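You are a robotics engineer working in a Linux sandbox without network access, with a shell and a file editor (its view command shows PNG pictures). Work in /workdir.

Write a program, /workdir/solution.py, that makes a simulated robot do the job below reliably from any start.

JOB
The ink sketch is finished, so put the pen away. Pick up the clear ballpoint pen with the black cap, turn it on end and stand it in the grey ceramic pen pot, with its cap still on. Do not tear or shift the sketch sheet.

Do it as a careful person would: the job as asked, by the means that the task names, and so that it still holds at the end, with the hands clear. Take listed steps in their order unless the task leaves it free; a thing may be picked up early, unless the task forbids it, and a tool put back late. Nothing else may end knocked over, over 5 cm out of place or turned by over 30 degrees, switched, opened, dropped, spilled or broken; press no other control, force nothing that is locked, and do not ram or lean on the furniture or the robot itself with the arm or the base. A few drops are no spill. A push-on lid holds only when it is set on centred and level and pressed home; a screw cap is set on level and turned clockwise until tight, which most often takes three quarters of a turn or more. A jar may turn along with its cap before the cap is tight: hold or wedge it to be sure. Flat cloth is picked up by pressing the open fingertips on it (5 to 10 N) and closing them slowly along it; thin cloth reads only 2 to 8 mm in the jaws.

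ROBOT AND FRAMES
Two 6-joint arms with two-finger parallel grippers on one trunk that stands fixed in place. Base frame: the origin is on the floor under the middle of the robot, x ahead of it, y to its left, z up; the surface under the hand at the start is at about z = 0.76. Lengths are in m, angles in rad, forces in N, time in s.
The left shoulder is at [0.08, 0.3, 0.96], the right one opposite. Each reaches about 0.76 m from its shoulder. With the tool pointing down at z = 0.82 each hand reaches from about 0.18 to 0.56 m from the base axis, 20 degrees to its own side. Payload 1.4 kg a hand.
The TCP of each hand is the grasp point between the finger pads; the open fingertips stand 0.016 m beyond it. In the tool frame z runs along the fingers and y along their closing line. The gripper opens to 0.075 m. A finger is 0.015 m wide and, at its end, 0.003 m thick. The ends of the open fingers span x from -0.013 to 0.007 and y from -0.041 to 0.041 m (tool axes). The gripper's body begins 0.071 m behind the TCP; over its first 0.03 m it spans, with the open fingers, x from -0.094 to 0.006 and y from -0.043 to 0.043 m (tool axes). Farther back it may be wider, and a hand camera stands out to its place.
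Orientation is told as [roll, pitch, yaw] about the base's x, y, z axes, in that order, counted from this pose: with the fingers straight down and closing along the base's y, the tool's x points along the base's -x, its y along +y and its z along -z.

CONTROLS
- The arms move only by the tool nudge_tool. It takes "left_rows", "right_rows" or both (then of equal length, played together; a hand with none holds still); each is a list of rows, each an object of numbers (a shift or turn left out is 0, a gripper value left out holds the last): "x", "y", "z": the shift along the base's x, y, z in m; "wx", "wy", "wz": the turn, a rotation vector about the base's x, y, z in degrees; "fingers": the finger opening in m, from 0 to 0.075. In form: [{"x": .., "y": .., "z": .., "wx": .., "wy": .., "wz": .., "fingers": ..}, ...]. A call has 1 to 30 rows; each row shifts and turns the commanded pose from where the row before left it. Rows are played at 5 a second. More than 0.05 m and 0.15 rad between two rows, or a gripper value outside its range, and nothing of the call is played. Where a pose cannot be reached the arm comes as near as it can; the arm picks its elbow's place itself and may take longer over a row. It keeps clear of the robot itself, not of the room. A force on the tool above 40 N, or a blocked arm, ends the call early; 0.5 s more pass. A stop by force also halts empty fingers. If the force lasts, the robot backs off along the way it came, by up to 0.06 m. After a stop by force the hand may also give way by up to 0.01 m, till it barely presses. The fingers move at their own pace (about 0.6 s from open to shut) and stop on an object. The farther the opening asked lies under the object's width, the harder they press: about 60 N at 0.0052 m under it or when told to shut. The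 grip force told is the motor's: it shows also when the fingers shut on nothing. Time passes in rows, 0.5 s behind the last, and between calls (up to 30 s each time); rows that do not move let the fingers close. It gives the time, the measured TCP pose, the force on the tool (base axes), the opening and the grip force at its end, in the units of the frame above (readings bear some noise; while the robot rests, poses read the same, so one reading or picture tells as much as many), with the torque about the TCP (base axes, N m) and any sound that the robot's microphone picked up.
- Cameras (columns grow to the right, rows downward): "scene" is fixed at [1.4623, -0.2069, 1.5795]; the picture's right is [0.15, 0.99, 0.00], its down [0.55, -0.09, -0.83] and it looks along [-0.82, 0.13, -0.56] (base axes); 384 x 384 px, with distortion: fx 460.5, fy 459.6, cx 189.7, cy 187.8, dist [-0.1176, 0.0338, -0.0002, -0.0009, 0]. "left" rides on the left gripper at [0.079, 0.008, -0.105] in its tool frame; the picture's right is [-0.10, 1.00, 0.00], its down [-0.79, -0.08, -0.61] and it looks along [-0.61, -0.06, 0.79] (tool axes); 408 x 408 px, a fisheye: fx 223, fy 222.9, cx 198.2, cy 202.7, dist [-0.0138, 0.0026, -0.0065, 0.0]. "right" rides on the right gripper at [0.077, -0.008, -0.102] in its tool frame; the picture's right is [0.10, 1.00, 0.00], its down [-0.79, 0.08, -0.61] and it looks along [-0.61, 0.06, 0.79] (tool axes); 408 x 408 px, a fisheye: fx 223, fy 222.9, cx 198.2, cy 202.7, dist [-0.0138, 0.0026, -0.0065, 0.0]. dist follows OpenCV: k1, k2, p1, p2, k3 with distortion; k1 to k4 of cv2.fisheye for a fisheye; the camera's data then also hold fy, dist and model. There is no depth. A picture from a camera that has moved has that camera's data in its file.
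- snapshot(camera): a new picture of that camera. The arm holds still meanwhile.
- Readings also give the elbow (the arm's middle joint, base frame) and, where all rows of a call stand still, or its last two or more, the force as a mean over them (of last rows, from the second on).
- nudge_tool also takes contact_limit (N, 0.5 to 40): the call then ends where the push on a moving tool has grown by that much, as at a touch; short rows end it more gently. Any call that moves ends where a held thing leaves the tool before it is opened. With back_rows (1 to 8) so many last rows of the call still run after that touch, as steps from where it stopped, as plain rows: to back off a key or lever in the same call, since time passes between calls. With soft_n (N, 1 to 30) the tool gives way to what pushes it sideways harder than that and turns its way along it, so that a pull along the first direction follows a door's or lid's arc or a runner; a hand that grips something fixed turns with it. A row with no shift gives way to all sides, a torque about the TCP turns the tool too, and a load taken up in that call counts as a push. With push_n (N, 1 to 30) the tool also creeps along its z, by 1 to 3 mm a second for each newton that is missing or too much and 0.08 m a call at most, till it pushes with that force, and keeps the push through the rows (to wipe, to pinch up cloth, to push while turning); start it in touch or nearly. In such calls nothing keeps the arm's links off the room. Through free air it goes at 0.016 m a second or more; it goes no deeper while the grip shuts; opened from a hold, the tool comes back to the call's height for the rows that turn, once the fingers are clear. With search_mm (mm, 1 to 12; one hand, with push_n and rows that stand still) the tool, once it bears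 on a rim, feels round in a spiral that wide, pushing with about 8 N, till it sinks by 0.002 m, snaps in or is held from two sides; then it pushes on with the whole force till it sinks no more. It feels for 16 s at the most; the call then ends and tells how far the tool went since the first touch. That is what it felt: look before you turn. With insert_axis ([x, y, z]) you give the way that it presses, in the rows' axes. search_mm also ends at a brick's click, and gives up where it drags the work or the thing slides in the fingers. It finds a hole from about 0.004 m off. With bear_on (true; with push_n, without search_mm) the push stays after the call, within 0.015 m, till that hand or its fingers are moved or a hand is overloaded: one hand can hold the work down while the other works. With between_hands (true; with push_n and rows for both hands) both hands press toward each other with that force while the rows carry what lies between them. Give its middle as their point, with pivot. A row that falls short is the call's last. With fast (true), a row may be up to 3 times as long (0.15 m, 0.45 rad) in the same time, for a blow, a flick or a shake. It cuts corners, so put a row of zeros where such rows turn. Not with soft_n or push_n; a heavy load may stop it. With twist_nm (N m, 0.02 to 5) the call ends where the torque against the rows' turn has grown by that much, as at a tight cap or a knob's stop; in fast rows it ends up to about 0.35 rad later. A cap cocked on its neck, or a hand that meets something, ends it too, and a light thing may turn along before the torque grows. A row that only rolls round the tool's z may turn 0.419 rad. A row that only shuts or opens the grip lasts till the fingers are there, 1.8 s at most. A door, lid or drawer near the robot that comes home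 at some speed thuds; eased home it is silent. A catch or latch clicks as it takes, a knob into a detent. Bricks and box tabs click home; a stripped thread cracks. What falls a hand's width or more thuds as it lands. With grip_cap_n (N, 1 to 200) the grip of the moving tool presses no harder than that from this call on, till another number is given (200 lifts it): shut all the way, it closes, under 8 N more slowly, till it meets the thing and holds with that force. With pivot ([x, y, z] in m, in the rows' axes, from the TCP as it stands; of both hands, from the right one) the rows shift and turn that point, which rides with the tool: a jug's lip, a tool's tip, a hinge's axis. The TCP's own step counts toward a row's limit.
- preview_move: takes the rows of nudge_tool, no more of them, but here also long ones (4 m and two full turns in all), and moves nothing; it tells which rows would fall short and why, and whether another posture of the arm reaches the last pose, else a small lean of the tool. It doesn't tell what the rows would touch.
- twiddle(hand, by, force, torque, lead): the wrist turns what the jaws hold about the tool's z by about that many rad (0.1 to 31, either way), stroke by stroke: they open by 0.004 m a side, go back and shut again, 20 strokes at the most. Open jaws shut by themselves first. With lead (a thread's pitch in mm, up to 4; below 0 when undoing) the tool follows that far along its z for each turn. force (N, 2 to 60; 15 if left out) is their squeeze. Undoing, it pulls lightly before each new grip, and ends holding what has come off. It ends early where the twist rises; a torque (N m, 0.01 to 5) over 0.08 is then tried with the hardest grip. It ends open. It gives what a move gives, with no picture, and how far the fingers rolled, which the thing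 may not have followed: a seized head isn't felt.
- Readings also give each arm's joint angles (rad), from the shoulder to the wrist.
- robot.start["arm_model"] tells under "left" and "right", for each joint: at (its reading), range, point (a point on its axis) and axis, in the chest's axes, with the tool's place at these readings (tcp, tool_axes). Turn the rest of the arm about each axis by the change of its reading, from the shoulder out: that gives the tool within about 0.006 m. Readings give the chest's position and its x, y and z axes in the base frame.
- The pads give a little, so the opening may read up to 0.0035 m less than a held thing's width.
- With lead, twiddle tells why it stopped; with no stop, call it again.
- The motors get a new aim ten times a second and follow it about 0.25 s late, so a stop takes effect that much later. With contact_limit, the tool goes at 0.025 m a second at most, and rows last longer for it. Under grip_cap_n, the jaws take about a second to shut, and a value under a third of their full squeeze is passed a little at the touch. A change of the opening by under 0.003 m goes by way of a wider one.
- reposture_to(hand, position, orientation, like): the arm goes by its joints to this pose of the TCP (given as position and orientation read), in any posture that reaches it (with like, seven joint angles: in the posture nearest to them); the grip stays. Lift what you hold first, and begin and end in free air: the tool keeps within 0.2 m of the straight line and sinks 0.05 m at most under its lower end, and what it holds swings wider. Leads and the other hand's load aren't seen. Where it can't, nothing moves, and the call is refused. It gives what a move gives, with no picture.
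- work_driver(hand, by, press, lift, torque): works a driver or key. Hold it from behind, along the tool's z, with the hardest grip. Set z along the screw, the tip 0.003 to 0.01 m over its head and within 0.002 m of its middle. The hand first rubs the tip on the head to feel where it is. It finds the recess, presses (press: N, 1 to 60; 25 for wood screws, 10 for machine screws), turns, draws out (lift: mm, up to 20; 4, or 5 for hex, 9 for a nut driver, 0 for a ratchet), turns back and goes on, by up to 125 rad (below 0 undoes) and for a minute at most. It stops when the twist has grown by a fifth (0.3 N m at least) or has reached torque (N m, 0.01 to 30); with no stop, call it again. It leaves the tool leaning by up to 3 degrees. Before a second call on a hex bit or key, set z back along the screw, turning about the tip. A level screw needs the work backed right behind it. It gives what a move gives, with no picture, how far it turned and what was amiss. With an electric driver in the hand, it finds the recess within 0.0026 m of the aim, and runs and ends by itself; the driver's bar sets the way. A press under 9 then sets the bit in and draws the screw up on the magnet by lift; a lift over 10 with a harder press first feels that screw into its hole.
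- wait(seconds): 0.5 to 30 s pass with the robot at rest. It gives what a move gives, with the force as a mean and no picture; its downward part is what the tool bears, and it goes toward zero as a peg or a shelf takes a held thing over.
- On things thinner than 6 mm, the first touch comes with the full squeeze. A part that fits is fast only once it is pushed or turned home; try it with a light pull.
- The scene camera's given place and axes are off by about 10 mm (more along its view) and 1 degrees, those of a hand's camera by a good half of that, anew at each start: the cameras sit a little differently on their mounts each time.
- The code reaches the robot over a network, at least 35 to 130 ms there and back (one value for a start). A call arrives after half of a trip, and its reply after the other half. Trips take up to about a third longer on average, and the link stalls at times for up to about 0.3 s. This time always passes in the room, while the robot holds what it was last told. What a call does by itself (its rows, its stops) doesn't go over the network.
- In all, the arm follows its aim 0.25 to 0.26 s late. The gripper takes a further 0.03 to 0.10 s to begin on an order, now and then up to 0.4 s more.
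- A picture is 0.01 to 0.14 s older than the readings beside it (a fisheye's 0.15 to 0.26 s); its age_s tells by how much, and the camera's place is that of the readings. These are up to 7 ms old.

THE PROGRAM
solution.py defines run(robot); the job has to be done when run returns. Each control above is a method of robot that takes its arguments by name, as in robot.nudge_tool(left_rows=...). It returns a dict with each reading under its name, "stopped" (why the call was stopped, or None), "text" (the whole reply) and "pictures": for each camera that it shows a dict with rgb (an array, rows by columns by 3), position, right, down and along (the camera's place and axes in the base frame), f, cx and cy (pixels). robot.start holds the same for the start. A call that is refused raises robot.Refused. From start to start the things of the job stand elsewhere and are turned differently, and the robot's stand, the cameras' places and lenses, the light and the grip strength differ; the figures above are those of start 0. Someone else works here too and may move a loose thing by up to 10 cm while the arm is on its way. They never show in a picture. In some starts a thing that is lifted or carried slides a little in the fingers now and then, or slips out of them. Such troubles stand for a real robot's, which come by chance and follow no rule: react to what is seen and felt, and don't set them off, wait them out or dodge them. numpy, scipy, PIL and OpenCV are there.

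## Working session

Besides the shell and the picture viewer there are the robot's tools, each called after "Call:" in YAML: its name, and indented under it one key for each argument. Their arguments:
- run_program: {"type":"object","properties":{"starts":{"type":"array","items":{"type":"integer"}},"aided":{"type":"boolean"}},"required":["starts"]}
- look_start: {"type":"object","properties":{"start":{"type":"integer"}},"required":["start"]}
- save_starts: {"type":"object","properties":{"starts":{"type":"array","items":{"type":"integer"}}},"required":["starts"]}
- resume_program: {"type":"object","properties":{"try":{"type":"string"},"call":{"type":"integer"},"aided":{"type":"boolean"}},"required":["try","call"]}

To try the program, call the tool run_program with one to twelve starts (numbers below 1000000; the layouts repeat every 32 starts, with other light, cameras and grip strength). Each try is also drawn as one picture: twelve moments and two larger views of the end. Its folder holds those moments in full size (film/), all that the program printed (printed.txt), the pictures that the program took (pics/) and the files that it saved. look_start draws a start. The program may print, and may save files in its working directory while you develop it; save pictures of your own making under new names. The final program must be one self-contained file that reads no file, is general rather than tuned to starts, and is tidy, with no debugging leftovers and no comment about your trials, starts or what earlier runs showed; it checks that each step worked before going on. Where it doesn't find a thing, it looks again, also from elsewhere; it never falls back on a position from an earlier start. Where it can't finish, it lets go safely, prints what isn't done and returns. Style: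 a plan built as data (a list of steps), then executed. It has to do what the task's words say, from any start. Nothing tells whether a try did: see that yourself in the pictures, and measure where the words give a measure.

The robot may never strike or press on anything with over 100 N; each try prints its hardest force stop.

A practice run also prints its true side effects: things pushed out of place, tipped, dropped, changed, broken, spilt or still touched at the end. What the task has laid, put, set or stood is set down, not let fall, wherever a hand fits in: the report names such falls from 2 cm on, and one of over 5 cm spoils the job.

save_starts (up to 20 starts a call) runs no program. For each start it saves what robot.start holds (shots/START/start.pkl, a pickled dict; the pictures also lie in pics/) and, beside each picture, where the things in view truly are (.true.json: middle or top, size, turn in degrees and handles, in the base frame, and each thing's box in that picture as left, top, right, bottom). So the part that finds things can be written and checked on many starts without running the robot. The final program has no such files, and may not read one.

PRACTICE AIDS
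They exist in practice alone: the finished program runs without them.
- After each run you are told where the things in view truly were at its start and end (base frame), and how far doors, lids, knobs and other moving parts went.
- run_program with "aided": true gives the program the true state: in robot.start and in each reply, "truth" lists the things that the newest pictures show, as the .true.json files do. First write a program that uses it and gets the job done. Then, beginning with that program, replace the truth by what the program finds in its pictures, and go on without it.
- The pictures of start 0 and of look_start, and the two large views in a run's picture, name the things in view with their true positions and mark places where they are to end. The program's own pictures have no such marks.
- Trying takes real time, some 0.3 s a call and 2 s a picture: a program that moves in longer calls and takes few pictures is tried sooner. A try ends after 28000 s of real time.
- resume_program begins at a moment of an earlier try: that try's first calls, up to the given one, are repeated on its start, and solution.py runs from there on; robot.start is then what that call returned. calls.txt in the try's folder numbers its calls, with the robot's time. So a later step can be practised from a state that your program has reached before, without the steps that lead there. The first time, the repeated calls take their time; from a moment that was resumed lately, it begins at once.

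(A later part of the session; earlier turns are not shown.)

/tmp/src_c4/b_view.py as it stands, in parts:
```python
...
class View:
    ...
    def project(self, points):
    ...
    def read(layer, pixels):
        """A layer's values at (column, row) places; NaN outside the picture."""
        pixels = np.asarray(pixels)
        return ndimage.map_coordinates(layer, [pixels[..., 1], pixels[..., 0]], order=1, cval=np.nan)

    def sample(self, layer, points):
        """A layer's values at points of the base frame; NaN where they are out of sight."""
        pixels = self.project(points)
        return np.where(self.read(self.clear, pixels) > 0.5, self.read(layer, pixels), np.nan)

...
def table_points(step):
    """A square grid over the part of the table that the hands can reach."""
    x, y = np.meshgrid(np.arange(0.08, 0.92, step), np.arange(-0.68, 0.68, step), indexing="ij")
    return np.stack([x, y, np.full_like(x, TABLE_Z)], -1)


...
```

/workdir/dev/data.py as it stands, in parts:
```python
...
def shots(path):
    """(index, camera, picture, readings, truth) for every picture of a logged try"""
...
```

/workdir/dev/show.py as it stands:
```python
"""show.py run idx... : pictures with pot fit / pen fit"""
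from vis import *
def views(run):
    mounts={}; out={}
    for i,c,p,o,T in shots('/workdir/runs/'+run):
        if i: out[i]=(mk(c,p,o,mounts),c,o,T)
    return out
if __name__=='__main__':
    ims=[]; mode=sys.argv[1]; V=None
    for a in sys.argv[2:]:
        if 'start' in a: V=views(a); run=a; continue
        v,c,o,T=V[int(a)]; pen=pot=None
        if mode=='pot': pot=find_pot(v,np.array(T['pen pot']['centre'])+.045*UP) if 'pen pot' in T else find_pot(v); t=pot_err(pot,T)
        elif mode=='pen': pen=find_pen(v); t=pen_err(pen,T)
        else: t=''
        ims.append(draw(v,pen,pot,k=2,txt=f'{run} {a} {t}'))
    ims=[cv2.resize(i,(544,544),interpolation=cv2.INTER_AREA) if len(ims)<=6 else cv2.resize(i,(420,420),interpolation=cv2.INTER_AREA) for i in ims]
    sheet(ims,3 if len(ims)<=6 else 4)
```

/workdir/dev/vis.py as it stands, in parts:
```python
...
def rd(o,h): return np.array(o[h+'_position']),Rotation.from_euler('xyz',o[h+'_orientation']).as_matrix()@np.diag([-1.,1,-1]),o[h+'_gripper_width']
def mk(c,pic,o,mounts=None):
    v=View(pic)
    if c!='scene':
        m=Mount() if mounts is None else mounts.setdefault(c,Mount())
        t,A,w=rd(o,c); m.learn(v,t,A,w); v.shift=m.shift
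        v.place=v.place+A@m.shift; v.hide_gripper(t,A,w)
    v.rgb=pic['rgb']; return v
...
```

View /workdir/dev/h.png

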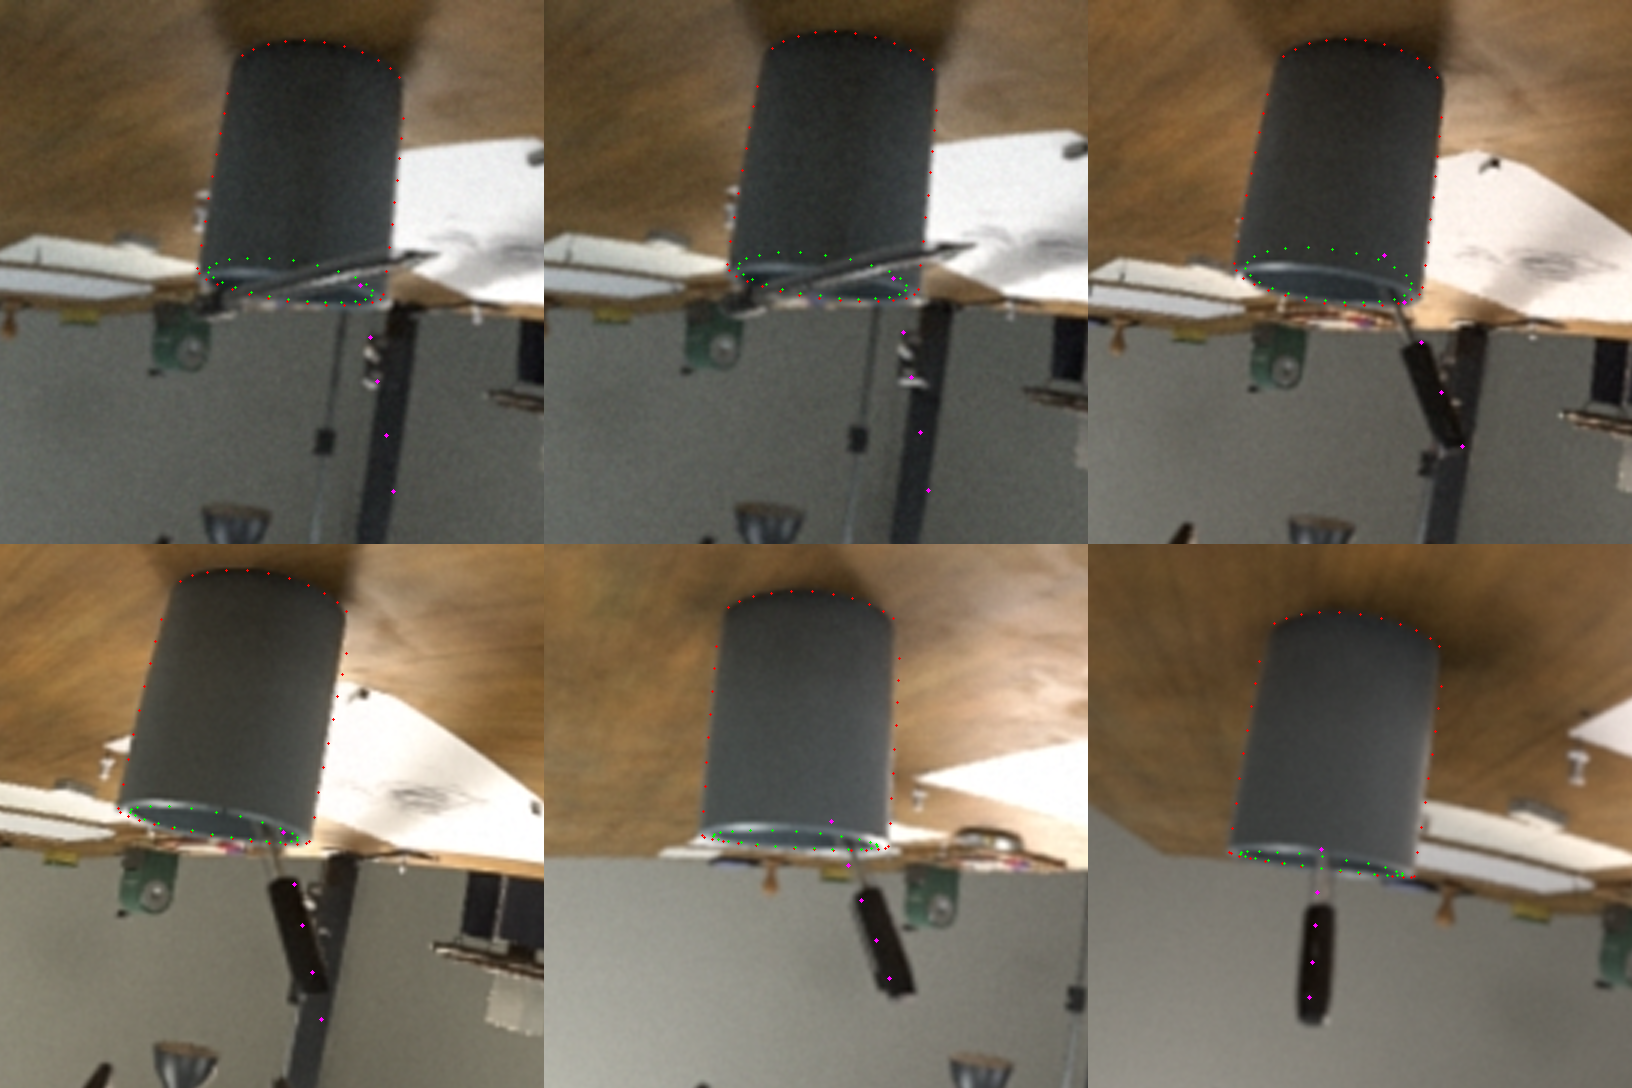

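```bash
cd /workdir/dev; python t_map.py 027_start958636 027_start776168 018_start64236
```

```text
027_start958636 [('l', 0.09, False, 30), ('r', 0.09, True, 20)] (array([0.512, 0.008]), -30, 'clear 0.048', 'reach', [0.048, 0.016])
027_start776168 [('l', 0.09, False, 20), ('r', 0.09, True, 20)] (array([0.4  , 0.024]), -60, 'clear 0.037', 'reach', [0.103, 0.036])
018_start64236 [('l', 0.09, False, 20), ('r', 0.09, True, 20)] (array([0.336, 0.008]), -80, 'clear 0.036', 'reach', [0.113, 0.046])
```

View /workdir/dev/h.png

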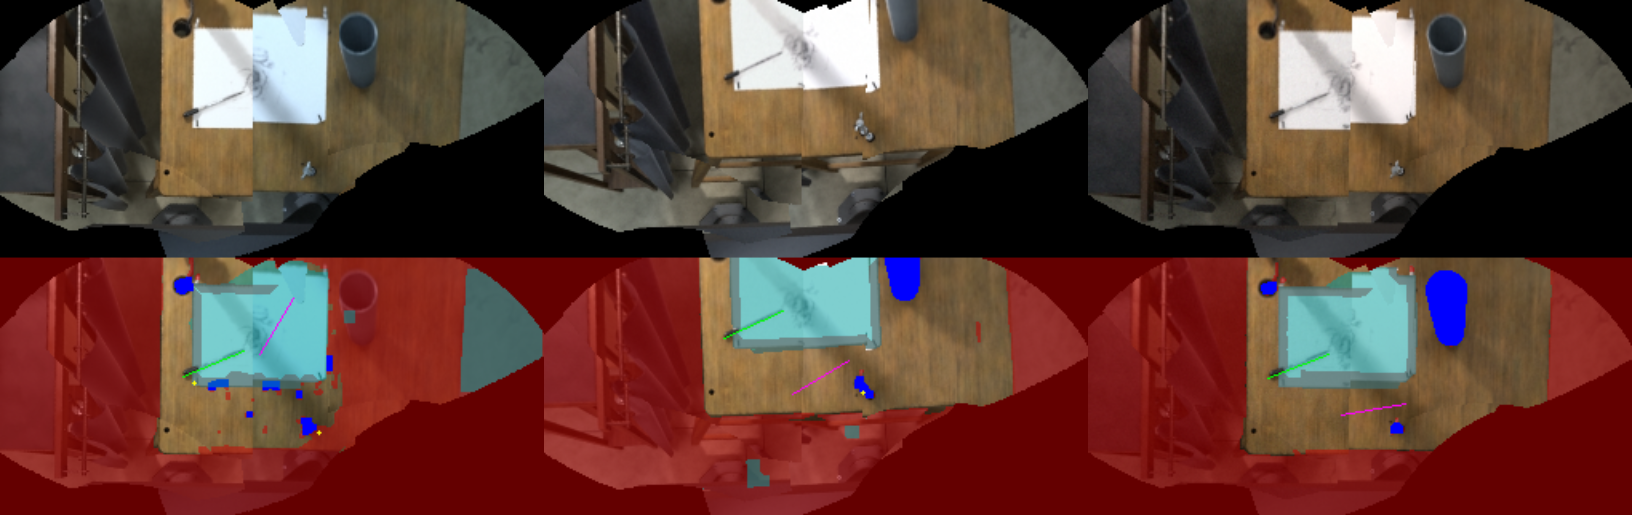

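```bash
cd /workdir; grep -n "warmth\|\.wood\|\.paper\|\.surface\|\.blue" src/*.py; cat src/c_pen.py src/d_pot.py src/d_qcheck.py; cat dev/show.py dev/data.py dev/t_all.py
```

```text
src/b_view.py:16:        self.warmth = (soft[..., 0] - soft[..., 2]) / (soft[..., 0] + soft[..., 2] + 16)
src/b_view.py:17:        self.wood = np.clip((self.warmth - 0.2) / 0.08, 0, 1)
src/b_view.py:18:        wood_light = np.median(self.light[self.wood == 1]) if (self.wood == 1).any() else np.log(150)
src/b_view.py:19:        self.blue = np.log(rgb[..., 2] + 8)
src/b_view.py:20:        self.paper = np.clip((self.blue - wood_light + 0.25) / 0.15, 0, 1)
src/b_view.py:21:        self.surface = cv2.morphologyEx(np.maximum(self.wood, self.paper).astype(np.float32),
src/c_pen.py:12:    grey = valley(view, view.warmth, points, (0.004 + 1.3 * pixel) * across)
src/c_pen.py:13:    on_paper = valley(view, view.blue, points, (0.003 + 1.3 * pixel) * across) * view.sample(view.paper, points)
src/c_pen.py:39:    sides = [view.sample(view.surface, line + side * 0.016 * level(heading + np.pi / 2)) for side in (-1, 1)]
src/c_pen.py:53:    surface = ndimage.uniform_filter(np.where(seen, view.sample(view.surface, points), 0.5), 21)
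src/d_pot.py:33:    warmth = view.sample(view.warmth, inside)
src/d_pot.py:34:    warmer = (view.sample(view.warmth, outside) - warmth) / 0.1
src/d_pot.py:36:    edge = np.clip(np.maximum(warmer, np.minimum(differs, 0.7)), 0, 1) * np.clip((0.22 - warmth) / 0.12, 0, 1)
src/d_pot.py:39:    grey = seen_mean(np.clip((0.2 - view.sample(view.warmth, body)) / 0.1, 0, 1), 0.2)
src/d_pot.py:41:    footing = seen_mean(view.sample(view.surface, outside[..., -11:, :]), 0.3, 0.8)
src/d_pot.py:72:        strength = 3 * (view.read(view.warmth, outer) - view.read(view.warmth, inner)) + 0.4 * np.abs(brighter)
src/d_pot.py:91:        rims = rims[view.sample(view.warmth, rims) < 0.2]
src/e_table.py:8:        surface = view.sample(view.surface, points)
src/e_table.py:13:        wood[better] = view.sample(view.wood, points[better]) > 0.5
# ---------------------------------------------------------------- finding the pen

def valley(view, layer, points, sideways):
    """How much lower a layer is at the points than on the lower of their two sides."""
    return np.fmin(view.sample(layer, points + sideways), view.sample(layer, points - sideways)) \
        - view.sample(layer, points)


def barrel_shows(view, points, across, pixel, contrast=1.0):
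    """0 to 1: does a clear barrel with its line of ink run through each point?"""
    ink = valley(view, view.light, points, (0.002 + 1.3 * pixel) * across)
    grey = valley(view, view.warmth, points, (0.004 + 1.3 * pixel) * across)
    on_paper = valley(view, view.blue, points, (0.003 + 1.3 * pixel) * across) * view.sample(view.paper, points)
    shows = np.maximum(np.maximum(ink, 0) / 0.25 + np.maximum(grey, 0) / 0.15, on_paper / 0.1)
    return np.clip(shows / contrast, 0, 1)


def pen_score(view, middles, headings, contrast=1.0):
    """0 to 1: is there a black cap at each middle, with a clear, inked barrel running on from it?"""
    along = level(headings)[:, None]
    across = level(headings + np.pi / 2)[:, None]
    middles = middles[:, None]
    pixel = np.linalg.norm(middles - view.place, axis=-1, keepdims=True) / view.focal[0]

    cap = middles + np.linspace(-0.014, 0.014, 5)[:, None] * along
    core = np.fmin(*(view.sample(view.light, cap + side * 0.002 * across) for side in (-1, 1)))
    flank = np.fmin(*(view.sample(view.light, cap + side * (0.008 + pixel) * across) for side in (-1, 1)))
    narrow = seen_mean(np.clip((flank - core) / (0.5 * contrast), 0, 1), 0.5)
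    beyond = view.sample(view.light, middles + np.array([-0.034, -0.030, 0.029, 0.033])[:, None] * along)
    short = seen_mean(np.clip((beyond - seen_mean(core, 0.1)[:, None]) / 0.5, 0, 1), 0.5)

    barrel = middles + np.linspace(0.042, 0.124, 18)[:, None] * along
    return narrow * (0.4 + 0.6 * short) * seen_mean(barrel_shows(view, barrel, across, pixel, contrast), 0.6)


def lies_on_table(view, middle, heading):
    """0 to 1: is there wood or paper on both sides of such a pen?"""
    line = middle + np.linspace(-0.025, 0.14, 20)[:, None] * level(heading)
    sides = [view.sample(view.surface, line + side * 0.016 * level(heading + np.pi / 2)) for side in (-1, 1)]
    return float(np.clip((min(seen_mean(side, 0.25, 0.7) for side in sides) - 0.3) / 0.45, 0, 1))


def dark_spots(view, count):
    """The places on the table that look most like something small and black."""
    step = 0.002
    points = table_points(step) + (PEN_AXIS_Z - TABLE_Z) * UP
    offset = points - view.place
    light = view.sample(view.light, points)
    seen = np.isfinite(light) & (np.hypot(offset[..., 0], offset[..., 1]) < -2.2 * offset[..., 2])
    light = np.where(seen, light, 0).astype(np.float32)
    closed = cv2.morphologyEx(light, cv2.MORPH_CLOSE, cv2.getStructuringElement(cv2.MORPH_ELLIPSE, (13, 13)))
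    dark = ndimage.gaussian_filter(np.clip(closed - light, 0, 1.2) * seen, 0.005 / step)
    surface = ndimage.uniform_filter(np.where(seen, view.sample(view.surface, points), 0.5), 21)
    dark *= np.clip((surface - 0.3) / 0.35, 0, 1)
    peaks = (dark == ndimage.maximum_filter(dark, 7)) & (dark > 0.15)
    return points[peaks][np.argsort(-dark[peaks])[:count]]


def best_pen_near(view, middle, headings, forward, sideways, contrast=1.0):
    heading, a, b = grid(headings, forward, sideways)
    middles = middle + a[:, None] * level(heading) + b[:, None] * level(heading + np.pi / 2)
    scores = pen_score(view, middles, heading, contrast)
    best = np.argmax(scores)
    return middles[best], heading[best], scores[best]


def cap_middle(view, middle, heading):
    """Slide a cap's length along the pen to where it covers the dark stretch best."""
    along, across = level(heading), level(heading + np.pi / 2)
    stations = np.arange(-0.050, 0.0501, 0.001)
    strip = middle + stations[:, None, None] * along + np.linspace(-0.002, 0.002, 5)[:, None] * across
    light = seen_mean(view.sample(view.light, strip), 0.5, np.nan)
    if np.isfinite(light).sum() < 40:
        return middle
    black, bright = np.nanpercentile(light, [20, 85])
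    dark = np.nan_to_num(np.clip(2 - 4 * (light - black) / (bright - black + 0.01), -1, 1))
    cover = np.convolve(dark, np.hanning(round(CAP * 1000) + 18) ** 0.3, "same")
    return middle + stations[np.argmax(cover)] * along


def polish_pen(view, middle, heading):
    """The pen's exact place, from a rough one."""
    middle, heading, _ = best_pen_near(view, middle, heading + np.radians(np.arange(-3, 3.1, 0.75)),
                                       [-0.006, 0, 0.006], np.arange(-0.004, 0.0041, 0.001), 2.0)
    middle, heading, _ = best_pen_near(view, cap_middle(view, middle, heading),
                                       heading + np.radians(np.arange(-1.5, 1.6, 0.25)),
                                       [0], np.arange(-0.002, 0.0021, 0.0005), 4.0)
    score = float(pen_score(view, middle[None], np.array([heading]))[0])
    return Pen(middle + CAP / 2 * level(heading), wrap(heading), score)


def pen_by_cap(view, near):
    """The pen within a few centimetres of a given one, as placed by its cap."""
    middle, heading, _ = best_pen_near(
        view, near.mouth - CAP / 2 * level(near.heading), near.heading + np.radians(np.arange(-9, 9.1, 1.5)),
        np.arange(-0.036, 0.037, 0.009), np.arange(-0.03, 0.031, 0.002))
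    return polish_pen(view, middle, heading)


def pen_by_tip(view, near):
    """The pen within a few centimetres of a given one, as placed by its barrel and where that ends."""
    heading, sideways = grid(near.heading + np.radians(np.arange(-9, 9.1, 0.75)), np.arange(-0.025, 0.0251, 0.001))
    along, across = level(heading)[:, None], level(heading + np.pi / 2)[:, None]
    stations = np.arange(-0.02, BARREL + 0.05, 0.002)
    mouths = near.mouth + BARREL / 2 * (level(near.heading) - along) + sideways[:, None, None] * across
    points = mouths + stations[:, None] * along
    pixel = np.linalg.norm(points - view.place, axis=-1, keepdims=True) / view.focal[0]
    in_sight = np.minimum(*(view.sample(view.clear, points + side * 0.006 * across) for side in (-1, 1)))
    best = np.argmax(np.nansum(barrel_shows(view, points, across, pixel, 4.0) * in_sight, axis=-1))
    shows = barrel_shows(view, points[best], across[best], pixel[best])
    end = np.clip(stations[np.argmax(np.nancumsum(shows - 0.35))], BARREL - 0.035, BARREL + 0.035)
    line = seen_mean(shows[np.abs(stations - end + 0.04) < 0.04], 0.6)
    beyond = seen_mean(shows[np.abs(stations - end - 0.008) < 0.008], 0.5, 1.0)
    return Pen(mouths[best, 0] + (end - BARREL) * along[best, 0], wrap(heading[best]), float(line ** 2 * (1 - beyond)))


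def find_pen(view, near=None):
    """The pen where it lies on the table, or None. A place where it is expected is tried first."""
    found = []
    if near is not None:
        to_camera = view.place - near.mouth
        cap_foreshortened = to_camera @ level(near.heading) > 1.15 * to_camera[2]
        pen = pen_by_tip(view, near) if cap_foreshortened else pen_by_cap(view, near)
        if pen.score > 0.7:
            return pen
        found.append(pen._replace(score=pen.score + 0.2))
    for spot in dark_spots(view, 12):
        middle, heading, score = best_pen_near(view, spot, np.radians(np.arange(0, 360, 1.5)),
                                               [-0.008, 0, 0.008], [-0.003, 0, 0.003])
        if score > 0.2:
            pen = polish_pen(view, middle, heading)
            found.append(pen._replace(score=pen.score * lies_on_table(view, middle, heading)))
    pen = max(found, key=lambda p: p.score, default=None)
    return pen if pen and pen.score > 0.55 else None


# ---------------------------------------------------------------- finding the pot

def pot_frame(view, rim, axis):
    """Unit vectors in the plane of the opening: away from the camera, and across."""
    across = unit(np.cross(axis, rim - view.place))
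    return np.cross(across, axis), across


def pot_outline(view, rim, axis, grow=0.0):
    """Points round the pot's silhouette, for one rim or a column of them."""
    away, across = pot_frame(view, rim, axis)
    lean = np.arcsin(np.minimum(POT_RADIUS / np.abs(((rim - view.place) * away).sum(-1)), 0.6))[..., None]
    arc, side = np.linspace(-1, 1, 15), np.linspace(0.1, 0.85, 8)
    edge = np.pi / 2 + lean
    angle = np.concatenate([arc * edge, edge + 0 * side, -edge + 0 * side,
                            np.pi + arc[2:-2] * (np.pi - edge)], -1)[..., None]
    depth = np.concatenate([0 * arc - grow, side * POT_HEIGHT, side * POT_HEIGHT,
                            0 * arc[2:-2] + POT_HEIGHT - 0.002 + grow])[:, None]
    radial = np.cos(angle) * away[..., None, :] + np.sin(angle) * across[..., None, :]
    return rim[..., None, :] + (POT_RADIUS + grow) * radial - depth * axis


def pot_ring(view, rim, axis, radius):
    """Points round the opening, beginning on the far side."""
    away, across = pot_frame(view, rim, axis)
    angle = np.radians(np.arange(0, 360, 15))[:, None]
    return rim[..., None, :] + radius * (np.cos(angle) * away[..., None, :] + np.sin(angle) * across[..., None, :])


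def pot_score(view, rim, axis, slack):
    """0 to 1: is there a grey cylinder of the pot's size under each rim, standing on the table?"""
    inside, outside = (pot_outline(view, rim, axis, side * slack) for side in (-1, 1))
    warmth = view.sample(view.warmth, inside)
    warmer = (view.sample(view.warmth, outside) - warmth) / 0.1
    differs = np.abs(view.sample(view.light, outside) - view.sample(view.light, inside)) / 0.4
    edge = np.clip(np.maximum(warmer, np.minimum(differs, 0.7)), 0, 1) * np.clip((0.22 - warmth) / 0.12, 0, 1)
    mouth = pot_ring(view, rim, axis, 0.016)[..., ::3, :]
    body = np.concatenate([mouth - depth * axis for depth in (0, 0.025, 0.05, 0.07)], -2)
    grey = seen_mean(np.clip((0.2 - view.sample(view.warmth, body)) / 0.1, 0, 1), 0.2)
    dark = seen_mean(np.clip((np.log(190) - view.sample(view.light, mouth)) / 0.3, 0, 1), 0.3)
    footing = seen_mean(view.sample(view.surface, outside[..., -11:, :]), 0.3, 0.8)
    return seen_mean(edge, 0.3) * grey * dark * (0.4 + 0.6 * footing)


def lip_score(view, rim, axis, slack):
    """0 to 1: is there a lip that is brighter than the opening it runs round?"""
    lip, within = (view.sample(view.light, pot_ring(view, rim, axis, POT_RADIUS - inset))
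                   for inset in (POT_WALL / 2, POT_WALL + slack))
    return seen_mean(np.clip((lip - within) / 0.2, 0, 1), 0.2, 0.5)


def fit_pot(view, rim):
    """Pull the pot's outline and the inner edge of its lip onto the edges in the picture."""
    def shape(values, grow=0.0):
        centre, axis = rim + values[:3], unit(np.append(values[3:], 1.0))
        return view.project(np.vstack([pot_outline(view, centre, axis, grow),
                                       pot_ring(view, centre, axis, POT_RADIUS - POT_WALL - grow)]))

    values = np.zeros(5)
    scale = view.focal[0] / np.linalg.norm(rim - view.place)
    for reach in (0.012, 0.007, 0.004, 0.003):
        pixels = shape(values)
        tangent = unit(np.gradient(pixels, axis=0))
        normal = unit(shape(values, 0.002) - pixels)
        ring = slice(len(pixels) - 24, None)
        across = tangent[ring] @ [[0, 1], [-1, 0]]
        normal[ring] = across * -np.sign((across * normal[ring]).sum(-1, keepdims=True))
        offsets = np.linspace(-1, 1, 25) * max(reach * scale, 2.0)
        probes = pixels[:, None] + offsets[:, None] * normal[:, None]
        inner, outer = probes - normal[:, None], probes + normal[:, None]
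        brighter = view.read(view.light, outer) - view.read(view.light, inner)
        strength = 3 * (view.read(view.warmth, outer) - view.read(view.warmth, inner)) + 0.4 * np.abs(brighter)
        strength[ring] = brighter[ring] * (reach < 0.005)
        strength = np.nan_to_num(strength * view.read(view.clear, inner) * view.read(view.clear, outer))
        best = strength.argmax(axis=1)
        weight = np.clip(strength.max(axis=1) / 0.3, 0, 1) * np.isfinite(view.read(view.light, pixels))
        edges = probes[np.arange(len(best)), best]

        def misfit(v):
            return np.concatenate([weight * ((shape(v) - edges) * normal).sum(-1), v / [0.1, 0.1, 0.015, 0.06, 0.06]])

        values = least_squares(misfit, values, loss="cauchy", x_scale=[0.01, 0.01, 0.01, 0.1, 0.1]).x
    return rim + values[:3], unit(np.append(values[3:], 1.0))


def find_pot(view, near=None):
    """The pot, anywhere on the table or within a few centimetres of a given rim, or None."""
    if near is None:
        step = 0.007
        rims = table_points(step).reshape(-1, 3) + POT_HEIGHT * UP
        rims = rims[view.sample(view.warmth, rims) < 0.2]
    else:
        step = 0.005
        rims = near + np.stack(grid(*[np.arange(-0.03, 0.031, step)] * 2, [-0.01, 0, 0.01]), -1)
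    scores = pot_score(view, rims, UP, step)
    found = []
    while len(found) < 3 and len(scores) and scores.max() > 0.35:
        start = rims[np.argmax(scores)]
        scores[np.linalg.norm(rims - start, axis=1) < 0.06] = 0
        rim, axis = fit_pot(view, start)
        slack = 0.001 + 2 * np.linalg.norm(rim - view.place) / view.focal[0]
        if abs(rim[2] - TABLE_Z - POT_HEIGHT) < 0.05:
            score = pot_score(view, rim, axis, slack)
            if near is None:
                score *= min(0.4 + 0.8 * lip_score(view, rim, axis, slack), 1)
            found.append(Pot(rim, axis, float(score)))
    pot = max(found, key=lambda p: p.score, default=None)
    return pot if pot and pot.score > 0.55 else None


# ---------------------------------------------------------------- the pen and the pot together

def ink_line(view, starts, ends, shares):
    """Points along lines, and how strongly a thin dark line shows at each."""
    points = starts[..., None, :] + shares[:, None] * (ends - starts)[..., None, :]
    sideways = unit(np.cross((ends - starts)[..., None, :], points - view.place))
    pixel = np.linalg.norm(points - view.place, axis=-1, keepdims=True) / view.focal[0]
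    return points, valley(view, view.light, points, (0.002 + 1.3 * pixel) * sideways)


def pen_enters(view, pot, pinch, tip):
    """Does the held pen show inside the pot's opening, and not in front of its near wall?"""
    across = unit(np.cross(tip - pinch, tip - view.place))
    at_pinch, at_tip = grid(np.arange(-0.002, 0.0021, 0.001), np.arange(-0.012, 0.0121, 0.0005))
    points, ink = ink_line(view, pinch + at_pinch[:, None] * across, tip + at_tip[:, None] * across,
                           np.arange(0.15, 1.0, 0.007))
    best = np.argmax(seen_mean(np.clip(ink, 0, 0.6), 0.3))
    rays, ink = points[best] - view.place, ink[best]
    drop = np.minimum(rays @ pot.axis, -1e-6)
    on_rim = view.place + rays * ((pot.rim - view.place) @ pot.axis / drop)[:, None] - pot.rim
    radius, far = np.linalg.norm(on_rim, axis=-1), on_rim @ (pot.rim - view.place) > 0
    opening = far & (radius < POT_RADIUS - POT_WALL)
    near_wall = ~far & (radius > POT_RADIUS + POT_WALL)
    inside, before = (np.median(np.nan_to_num(ink[part])) if part.any() else 0.0 for part in (opening, near_wall))
    print(f"  enters: inside {inside:.2f} ({opening.sum()}) before {before:.2f} ({near_wall.sum()}) off {at_tip[best]:.4f}")  # DEBUG
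    return inside > 0.12 and before < 0.4 * inside


def standing_score(view, pot):
    """0 to 1: does a pen with a black cap lean out of the pot, from its floor over its rim?"""
    toward, foot, askew = grid(np.radians(np.arange(0, 360, 3)), [0.027, 0.02, 0.01, 0.0], [-0.3, 0, 0.3])
    tips = pot.rim - POT_DEPTH * pot.axis - foot[:, None] * level(toward + askew)
    along = unit(pot.rim + 0.027 * level(toward) - tips)
    points = tips[:, None] + (BARREL + np.array([0.005, 0.012, 0.019, 0.026, 0.033]))[:, None] * along[:, None]
    sideways = unit(np.cross(along[:, None], points - view.place))
    pixel = np.linalg.norm(points - view.place, axis=-1, keepdims=True) / view.focal[0]
    core = np.fmin(*(view.sample(view.light, points + side * 0.002 * sideways) for side in (-1, 1)))
    flank = np.fmin(*(view.sample(view.light, points + side * (0.009 + pixel) * sideways) for side in (-1, 1)))
    cap = seen_mean(np.clip((flank - core) / 0.6, 0, 1), 0.7)
    band = (tips + (BARREL + CAP + 0.016) * along)[:, None] + np.linspace(-0.016, 0.016, 9)[:, None] * sideways[:, -1:]
    short = np.clip((view.sample(view.light, band).min(-1) - seen_mean(core, 0.1)) / 0.5, 0, 1)
    return np.nan_to_num(cap * short).max()


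"""show.py run idx... : pictures with pot fit / pen fit"""
from vis import *
def views(run):
    mounts={}; out={}
    for i,c,p,o,T in shots('/workdir/runs/'+run):
        if i: out[i]=(mk(c,p,o,mounts),c,o,T)
    return out
if __name__=='__main__':
    ims=[]; mode=sys.argv[1]; V=None
    for a in sys.argv[2:]:
        if 'start' in a: V=views(a); run=a; continue
        v,c,o,T=V[int(a)]; pen=pot=None
        if mode=='pot': pot=find_pot(v,np.array(T['pen pot']['centre'])+.045*UP) if 'pen pot' in T else find_pot(v); t=pot_err(pot,T)
        elif mode=='pen': pen=find_pen(v); t=pen_err(pen,T)
        else: t=''
        ims.append(draw(v,pen,pot,k=2,txt=f'{run} {a} {t}'))
    ims=[cv2.resize(i,(544,544),interpolation=cv2.INTER_AREA) if len(ims)<=6 else cv2.resize(i,(420,420),interpolation=cv2.INTER_AREA) for i in ims]
    sheet(ims,3 if len(ims)<=6 else 4)
import pickle,glob,os,json,numpy as np
def shots(path):
    """(index, camera, picture, readings, truth) for every picture of a logged try"""
    L=pickle.load(open(path+'/log.pkl','rb')); last=None; out=[]
    for i,(n,k,o) in enumerate(L):
        if 'left_position' in o: last=o
        for c,p in o.get('pictures',{}).items():
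            out.append((i,c,p,last,{t['name']:t for t in o.get('truth',[])}))
    return out
"""pen + pot finders over logged aided runs: low tails, false finds"""
from show import *
from multiprocessing import Pool
import re
def one(run):
    V=views(run); notes=open(f'/workdir/runs/{run}/notes.txt').read()
    closes={int(i) for i in re.findall(r'\[(\d+)\]\s+(?:pen seen|setback: the pen is not where)',notes)}
    R=dict(close=[],pen=[],pot=[]); pen=pot=None
    L=pickle.load(open(f'/workdir/runs/{run}/log.pkl','rb'))
    for i,(v,c,o,T) in V.items():
        th=L[i][2].get('truth',[]); a=T.get('ballpoint pen')
        caps=[np.array(t['centre']) for t in th if t['name']=='pen cap' and a and np.linalg.norm(np.array(t['centre'])-a['centre'])<0.08]
        if a and caps: h=azimuth(np.array(a['centre'])-caps[0]); pen=Pen((caps[0]+0.019*level(h))*[1,1,0]+[0,0,PEN_AXIS_Z],h,1) if a['centre'][2]<0.775 else None
        if 'pen pot' in T: pot=np.array(T['pen pot']['centre'])+.045*UP
        if i in closes and pen:
            p=find_pen(v,pen); R['close'].append((p.score if p else 0,run,i,round(np.degrees(wrap(p.heading-pen.heading))) if p else None))
        elif c=='scene' or any(apart(Pose(rd(o,c)[0]+PINCH*rd(o,c)[1][:,2],q.yaw,q.pitch),q)<0.02 for s,q in VIEWPOINTS if s==c):
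            if 'P' in MODE:
                p=find_pen(v)
                if p: R['pen'].append((round(2*p.score-1-np.linalg.norm(p.mouth-v.place),2),bool(pen and np.linalg.norm(p.mouth-pen.mouth)<0.1),i))
            if 'Q' in MODE:
                p=find_pot(v)
                if p: R['pot'].append((round(2*p.score-1-np.linalg.norm(p.rim-v.place),2),bool(pot is not None and np.linalg.norm(p.rim-pot)<0.1),i))
    return run,R
MODE=sys.argv[1]
if __name__=='__main__':
    runs=[f.split('/')[-2] for pat in sys.argv[2:] for f in sorted(glob.glob(f'/workdir/runs/{pat}*/log.pkl'))]
    res=Pool(2).map(one,runs); C=sorted(c for r,R in res for c in R['close'])
    print(len(C),'mean %.3f'%np.mean([c[0] for c in C]),[(round(c[0],2),c[1][1:3]+'/'+c[1][9:],c[2],c[3]) for c in C[:14]]); print('angle',[(round(c[0],2),c[1],c[2],c[3]) for c in C if c[3] and abs(c[3])>8])
    for k in('pen','pot'):
        X=[(r[1:3]+'/'+r[9:],max([t for t,ok,i in R[k] if ok],default=-9),sum(ok for t,ok,i in R[k]),max([t for t,ok,i in R[k] if not ok],default=-9),sum(not ok for t,ok,i in R[k])) for r,R in res]
        if any(x[2] for x in X): print(k,'true',sum(x[2] for x in X),'false',sum(x[4] for x in X),'worst true',[(x[0],float(x[1])) for x in sorted(X,key=lambda x:x[1])[:4]],'best false',[(x[0],float(x[3])) for x in sorted(X,key=lambda x:-x[3])[:4]])
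```

```bash
cd /workdir/dev; cat t_cast.py; ls ../shots | tr '\n' ' '; ls ../runs/026_start958636/pics | head -8; cat ../runs/026_start958636/pics/002*.json; nproc
```

```text
from vis import *
rows=[]
for s in sorted(map(int,os.listdir('/workdir/shots'))):
    d=pickle.load(open(f'/workdir/shots/{s}/start.pkl','rb'))
    T={t['name']:t for c in('scene','left','right') for t in json.load(open(f'/workdir/shots/{s}/pics/000_{c}.true.json'))['things']}
    if 'wing nut' not in T: continue
    nut=np.array(T['wing nut']['centre'])*[1,1,0]+TABLE_Z*UP; turned=s%32 in(5,20)
    for c in('left','right'):
        v=mk(c,d['pictures'][c],d)
        w=v.warmth[(v.clear>0)]; l=np.exp(v.light[v.clear>0])-8; rgb=v.rgb[v.clear>0].astype(float)
        t,A,_=rd(d,c); f=v.project(t+np.array([[-0.01,sg*0.0375,-0.03] for sg in(-1,1)])@A.T)
        woodish=w>0.22
        rows.append((s,c[0],woodish.mean(),np.percentile(w[woodish],50) if woodish.any() else 0,np.median(l[woodish]) if woodish.any() else 0,float(np.mean(v.read(v.warmth,f))),np.percentile(l,99),float(np.std(cv2.Laplacian(v.light,cv2.CV_32F)[300:330,190:210]))))
for c in 'lr':
    R=[r for r in rows if r[1]==c]; A=np.array([r[2:] for r in R]); print(c,len(R),'share warmth bright fingerwarmth p99 grain'); print(np.percentile(A,[0,5,50,95,100],axis=0).round(2))
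    for k,n in((1,'cold'),(2,'dark')): print(n,[(R[i][0],round(A[i,k],2)) for i in np.argsort(A[:,k])[:4]])
    for k,n in((3,'warm grey'),(2,'bright'),(5,'grain')): print(n,[(R[i][0],round(A[i,k],2)) for i in np.argsort(-A[:,k])[:4]])
0 1 10 11 12 128000 128033 128066 128099 128132 128165 128198 128231 128264 128297 128330 128363 128396 128429 128462 128495 128528 128561 128594 128627 13 14 15 16 160020 160053 160086 160119 160132 160165 160198 160231 160264 160297 160330 160363 160396 160429 160462 160495 160528 160561 160594 160627 17 18 19 2 20 21 22 23 3 4 5 6 7 8 9 96000 96033 96066 96099 96132 96165 96198 96231 96264 96297 96330 96363 96396 96429 96462 96495 96528 96561 96594 96627 000_left.json
000_left.png
000_right.json
000_right.png
000_scene.json
000_scene.png
004_right.json
004_right.png
2cat: '../runs/026_start958636/pics/002*.json': No such file or directory
```

```bash
cd /workdir/dev; cat > t_cast2.py <<'E'
from vis import *
rows=[]
def stats(pic,o,c):
    v=mk(c,pic,o); rgb=cv2.GaussianBlur(np.asarray(pic['rgb'],np.float32),(0,0),1.5)
    lr=np.log((rgb[...,0]+1)/(rgb[...,2]+1)); lg=np.log((rgb[...,1]+1)/np.sqrt((rgb[...,0]+1)*(rgb[...,2]+1)))
    P=table_points(0.008); P=P[np.linalg.norm(P-v.place,axis=-1)<0.5]
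    a=v.sample(lr,P); b=v.sample(rgb.max(2),P); m=np.isfinite(a); a=a[m]; b=b[m]
    wood=a>0.35
    t,A,w=rd(o,c); f=v.project(t+np.array([[x,sg*(w/2+.004),z] for sg in(-1,1) for x,z in((0.004,-.02),(.006,-.04),(0.004,-.03))])@A.T)
    fr=np.array([v.read(rgb[...,k],f).mean() for k in range(3)])
    pap=(b>150)&(b<245)&(a<0.35)
    return wood.mean(),np.median(a[wood]) if wood.any() else np.nan,np.median(b[wood]) if wood.any() else np.nan,np.median(a[pap]) if pap.sum()>20 else np.nan,np.log(fr[0]/fr[2]),fr.max(),np.median(v.sample(v.warmth,P)[m][wood]) if wood.any() else np.nan
for f in sorted(glob.glob('/workdir/runs/0[12]*/log.pkl')):
    r=f.split('/')[-2]
    if int(r[:3])<12: continue
    S=[s for s in shots(os.path.dirname(f)) if s[1]!='scene']
    for c in('right','left'):
        ss=[s for s in S if s[1]==c][:3]
        X=np.array([stats(s[2],s[3],c) for s in ss])
        rows.append((r,c[0],X))
rows.sort(key=lambda x:np.nanmean(x[2][1:,1]))
np.set_printoptions(precision=2)
seen=set()
for r,c,X in rows:
    k=(r[9:],c)
    if k in seen: continue
    seen.add(k); print(r[9:].ljust(7),c,'share',X[:,0],'wood',X[:,1],'br',X[:,2].round(),'paper',X[:,3],'finger',X[:,4],'warmth',X[:,6])
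E
python t_cast2.py 2>/dev/null | awk 'NR<=14 || NR%8==0 || NR>80'
```

```text
958636  r share [0.54 0.63 0.55] wood [0.5  0.49 0.53] br [ 96.  90. 102.] paper [-0.21 -0.22 -0.21] finger [-0.2 -0.1 -0.2] warmth [0.23 0.22 0.24]
64307   r share [0.55 0.72 0.62] wood [0.59 0.57 0.61] br [111. 118. 121.] paper [-0.11 -0.11 -0.11] finger [-0.14  0.01 -0.09] warmth [0.27 0.26 0.28]
14      l share [0.62 0.76 0.66] wood [0.79 0.74 0.49] br [129. 142. 118.] paper [0.15 0.25  nan] finger [0.19 0.22 0.19] warmth [0.35 0.34 0.22]
776168  r share [0.52 0.83 0.57] wood [0.67 0.67 0.68] br [115. 130. 134.] paper [-0.02 -0.02 -0.02] finger [-0.1   0.07 -0.06] warmth [0.3  0.3  0.31]
128198  l share [0.34 0.45 0.28] wood [0.67 0.68 0.68] br [146. 155. 138.] paper [-0.06 -0.    0.06] finger [-0.01 -0.13 -0.18] warmth [0.3  0.31 0.3 ]
96132   r share [0.56 0.69 0.59] wood [0.66 0.66 0.7 ] br [ 87. 102.  92.] paper [-0.08 -0.08 -0.08] finger [-0.1   0.05 -0.02] warmth [0.29 0.29 0.3 ]
64066   r share [0.53 0.83 0.57] wood [0.69 0.67 0.69] br [118. 140. 137.] paper [-0.03 -0.03 -0.03] finger [-0.05  0.11 -0.  ] warmth [0.31 0.3  0.31]
64269   l share [0.36 0.46 0.33] wood [0.67 0.69 0.68] br [183. 168. 165.] paper [-0.    0.11  0.06] finger [ 0.08  0.01 -0.03] warmth [0.31 0.31 0.31]
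160165  r share [0.28 0.33 0.37] wood [0.69 0.7  0.68] br [104.  89. 103.] paper [nan nan nan] finger [0.01 0.11 0.06] warmth [0.31 0.31 0.3 ]
20052   r share [0.29 0.38 0.47] wood [0.71 0.7  0.69] br [107. 105. 120.] paper [ nan  nan 0.06] finger [-0.06  0.05 -0.02] warmth [0.31 0.31 0.31]
3       r share [0.58 0.87 0.55] wood [0.72 0.69 0.7 ] br [145. 166. 160.] paper [-0.    0.15  0.01] finger [0.02 0.18 0.05] warmth [0.32 0.32 0.32]
9       l share [0.32 0.44 0.31] wood [0.71 0.71 0.69] br [168. 174. 165.] paper [-0.02  0.06  0.17] finger [ 0.02  0.   -0.04] warmth [0.32 0.32 0.31]
64066   l share [0.37 0.45 0.29] wood [0.7  0.71 0.7 ] br [132. 132. 123.] paper [-0.06 -0.07   nan] finger [ 0.02 -0.07 -0.11] warmth [0.31 0.32 0.31]
64269   r share [0.56 0.65 0.52] wood [0.71 0.7  0.73] br [113. 116. 126.] paper [-0.03 -0.02 -0.04] finger [0.05 0.24 0.08] warmth [0.31 0.31 0.32]
128462  r share [0.56 0.78 0.48] wood [0.73 0.72 0.72] br [144. 142. 157.] paper [0.02 0.01 0.02] finger [-0.01  0.2   0.02] warmth [0.33 0.33 0.33]
5002    l share [0.39 0.47 0.33] wood [0.76 0.76 0.74] br [156. 164. 163.] paper [0.03 0.04 0.23] finger [ 0.16  0.04 -0.01] warmth [0.34 0.34 0.33]
64136   r share [0.52 0.85 0.59] wood [0.78 0.76 0.77] br [128. 137. 147.] paper [0.03 0.03 0.04] finger [0.05 0.24 0.1 ] warmth [0.34 0.34 0.35]
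1033    l share [0.34 0.46 0.32] wood [0.81 0.79 0.77] br [136. 142. 144.] paper [ 0.   -0.01  0.08] finger [0.14 0.06 0.01] warmth [0.35 0.35 0.34]
7       r share [0.53 0.63 0.52] wood [0.78 0.78 0.82] br [ 96. 104. 122.] paper [0.05 0.05 0.06] finger [0.05 0.27 0.07] warmth [0.34 0.34 0.36]
15      r share [0.56 0.71 0.53] wood [0.81 0.8  0.82] br [116. 114. 132.] paper [0.06 0.05 0.06] finger [0.19 0.4  0.22] warmth [0.35 0.35 0.36]
22      l share [0.4  0.5  0.44] wood [0.83 0.83 0.82] br [132. 147. 124.] paper [0.05 0.06 0.03] finger [0.2  0.12 0.03] warmth [0.36 0.37 0.36]
17      l share [0.47 0.55 0.48] wood [0.86 0.86 0.82] br [134. 146. 115.] paper [0.09 0.1  0.12] finger [0.19 0.16 0.16] warmth [0.37 0.38 0.36]
4004    l share [0.54 0.58 0.53] wood [0.93 0.94 0.85] br [108. 121.  94.] paper [0.15 0.15 0.15] finger [0.14 0.18 0.11] warmth [0.39 0.41 0.33]
```

Call:
resume_program:
  try: "026_start958636"
  call: 161

```text
start 958636: the program ran to its end; ended at 238 s after 0 calls; force stops 0; side effects: pen is still touched; paper is still touched; picture: runs/030_start958636/film.png
truly, at the start (base frame, m): ballpoint pen middle [0.462, 0.141, 0.765], turned -51.0 degrees; pen pot middle [0.51, -0.233, 0.805], turned 53.0 degrees; model stand middle [0.469, 0.639, 0.43], turned 0.0 degrees; curtain ring middle [0.435, 0.435, 0.839], slid to 0.0 (shut 0.0, open -0.226); curtain ring middle [0.355, 0.435, 0.839], slid to 0.0 (shut 0.0, open -0.15); pen cap middle [0.434, 0.207, 0.766], turned -50.0 degrees; block magnet middle [0.41, 0.19, 0.763], turned 3.0 degrees; curtain ring middle [0.295, 0.435, 0.839], slid to -0.0 (shut 0.0, open -0.094); curtain ring middle [0.253, 0.435, 0.839], slid to -0.0 (shut 0.0, open -0.056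); block magnet middle [0.414, -0.137, 0.763], turned 24.0 degrees; wing nut middle [0.283, -0.12, 0.816], turned 0.0 degrees; washer middle [0.283, -0.12, 0.804], turned 0.0 degrees; washer middle [0.283, -0.12, 0.802], turned 0.0 degrees; hex lock nut middle [0.283, -0.12, 0.797], turned 0.0 degrees; curtain ring middle [0.596, 0.435, 0.839], slid to 0.0 (shut 0.0, open -0.379); push pin middle [0.645, 0.197, 0.773], turned 0.0 degrees
truly, at the end (base frame, m): ballpoint pen middle [0.505, 0.006, 0.765], turned -163.0 degrees; pen pot middle [0.51, -0.233, 0.805], turned 53.0 degrees; model stand middle [0.469, 0.639, 0.43], turned 0.0 degrees; sketch sheet middle [0.525, 0.025, 0.76], its own corners [[0.411, -0.15, 0.76], [0.65, -0.15, 0.76], [0.65, 0.2, 0.76], [0.4, 0.2, 0.76]], 100% lying open; pen cap middle [0.518, 0.076, 0.766], turned -163.0 degrees; block magnet middle [0.41, 0.189, 0.763], turned 3.0 degrees; block magnet middle [0.414, -0.137, 0.763], turned 24.0 degrees; push pin middle [0.646, -0.145, 0.773], turned 0.0 degrees; hex lock nut middle [0.283, -0.12, 0.797], turned 0.0 degrees; washer middle [0.283, -0.12, 0.802], turned 0.0 degrees; washer middle [0.283, -0.12, 0.804], turned 0.0 degrees; wing nut middle [0.283, -0.12, 0.816], turned 0.0 degrees; pin dish middle [0.8, 0.04, 0.767], turned 0.0 degrees; eraser middle [0.805, -0.1, 0.766], turned 70.0 degrees; curtain ring middle [0.518, 0.435, 0.839], slid to 0.0 (shut 0.0, open -0.305); curtain ring middle [0.435, 0.435, 0.839], slid to 0.0 (shut 0.0, open -0.226)
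truly, parts that move: curtain ring slides from 0 (shut) to -226 (open) mm: 0 at the start, 0 to 0 on the way, 0 at the end; curtain ring slides from 0 (shut) to -150 (open) mm: 0 at the start, 0 to 0 on the way, 0 at the end; curtain ring slides from 0 (shut) to -94 (open) mm: -0 at the start, -0 to -0 on the way, -0 at the end; curtain ring slides from 0 (shut) to -56 (open) mm: -0 at the start, -0 to -0 on the way, -0 at the end; curtain ring slides from 0 (shut) to -379 (open) mm: 0 at the start, 0 to 0 on the way, 0 at the end; curtain ring slides from 0 (shut) to -17 (open) mm: -0 at the start, -0 to -0 on the way, -0 at the end; curtain ring slides from 0 (shut) to -305 (open) mm: 0 at the start, 0 to 0 on the way, 0 at the end; model turntable turns from 0 (shut) to 90 (open) degrees: 0 at the start, 0 to 0 on the way, 0 at the end
time: 237.5
left_position: [0.5104, 0.031, 0.7799]
left_orientation: [0.004, 0.356, 1.391]
left_force: [-6.5, 1.9, 1.5]
left_mean force: [-6.02, 1.77, 1.77]
left_moment: [0.02, -0.02, 0.02]
left_gripper_width: 0.0065
left_grip_force: 44.0
left_joint angles: [0.351, 1.11, 0.0, 1.037, 0.935, 1.22, 1.752]
left_elbow: [0.3011, 0.2122, 1.077]
right_position: [0.3172, -0.3279, 1.0116]
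right_orientation: [-0.003, -0.202, -0.001]
right_force: [-0.5, -0.6, -0.4]
right_mean force: [-0.63, 0.03, -0.16]
right_moment: [0.0, 0.0, 0.03]
right_gripper_width: 0.034
right_grip_force: 0.1
right_joint angles: [-0.101, -0.065, 0.0, 1.747, 1.257, 1.555, -0.099]
right_elbow: [0.0632, -0.3001, 1.2229]
left joints allow a turn about the tool's z of: [1.047, -0.175]
chest position: [-0.0002, -0.0001, 0.9599]
chest axes: [[1.0, 0.0, 0.0], [0.0, 1.0, 0.0], [0.0, 0.0, 1.0]]
```

```bash
cd /workdir; sed -n 140,165p runs/026_start958636/calls.txt | tr '\n' ';'; ls runs/026_start958636/pics | tr '\n' ' '
```

```text
140 213.9 s snapshot;141 215.2 s nudge_tool;142 216.2 s nudge_tool;143 217.2 s nudge_tool;144 218.3 s nudge_tool;145 219.3 s nudge_tool;146 220.4 s nudge_tool;147 221.4 s nudge_tool;148 222.5 s nudge_tool;149 223.5 s nudge_tool;150 224.6 s nudge_tool;151 225.6 s nudge_tool;152 226.7 s nudge_tool;153 226.8 s snapshot;154 228.2 s nudge_tool;155 229.2 s nudge_tool;156 231.5 s nudge_tool;157 232.5 s nudge_tool;158 233.6 s nudge_tool;159 234.6 s nudge_tool;160 234.8 s snapshot;161 237.5 s nudge_tool;162 239.6 s nudge_tool;163 241.3 s nudge_tool;164 243.2 s nudge_tool;165 244.4 s nudge_tool;000_left.json 000_left.png 000_right.json 000_right.png 000_scene.json 000_scene.png 004_right.json 004_right.png 006_right.json 006_right.png 010_left.json 010_left.png 013_left.json 013_left.png 017_left.json 017_left.png 022_left.json 022_left.png 027_left.json 027_left.png 043_left.json 043_left.png 052_left.json 052_left.png 057_left.json 057_left.png 080_left.json 080_left.png 088_right.json 088_right.png 097_left.json 097_left.png 101_left.json 101_left.png 106_left.json 106_left.png 121_left.json 121_left.png 128_left.json 128_left.png 134_left.json 134_left.png 155_left.json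 155_left.png 160_left.json 160_left.png 164_left.json 164_left.png 168_left.json 168_left.png 183_left.json 183_left.png 190_left.json 190_left.png 
```

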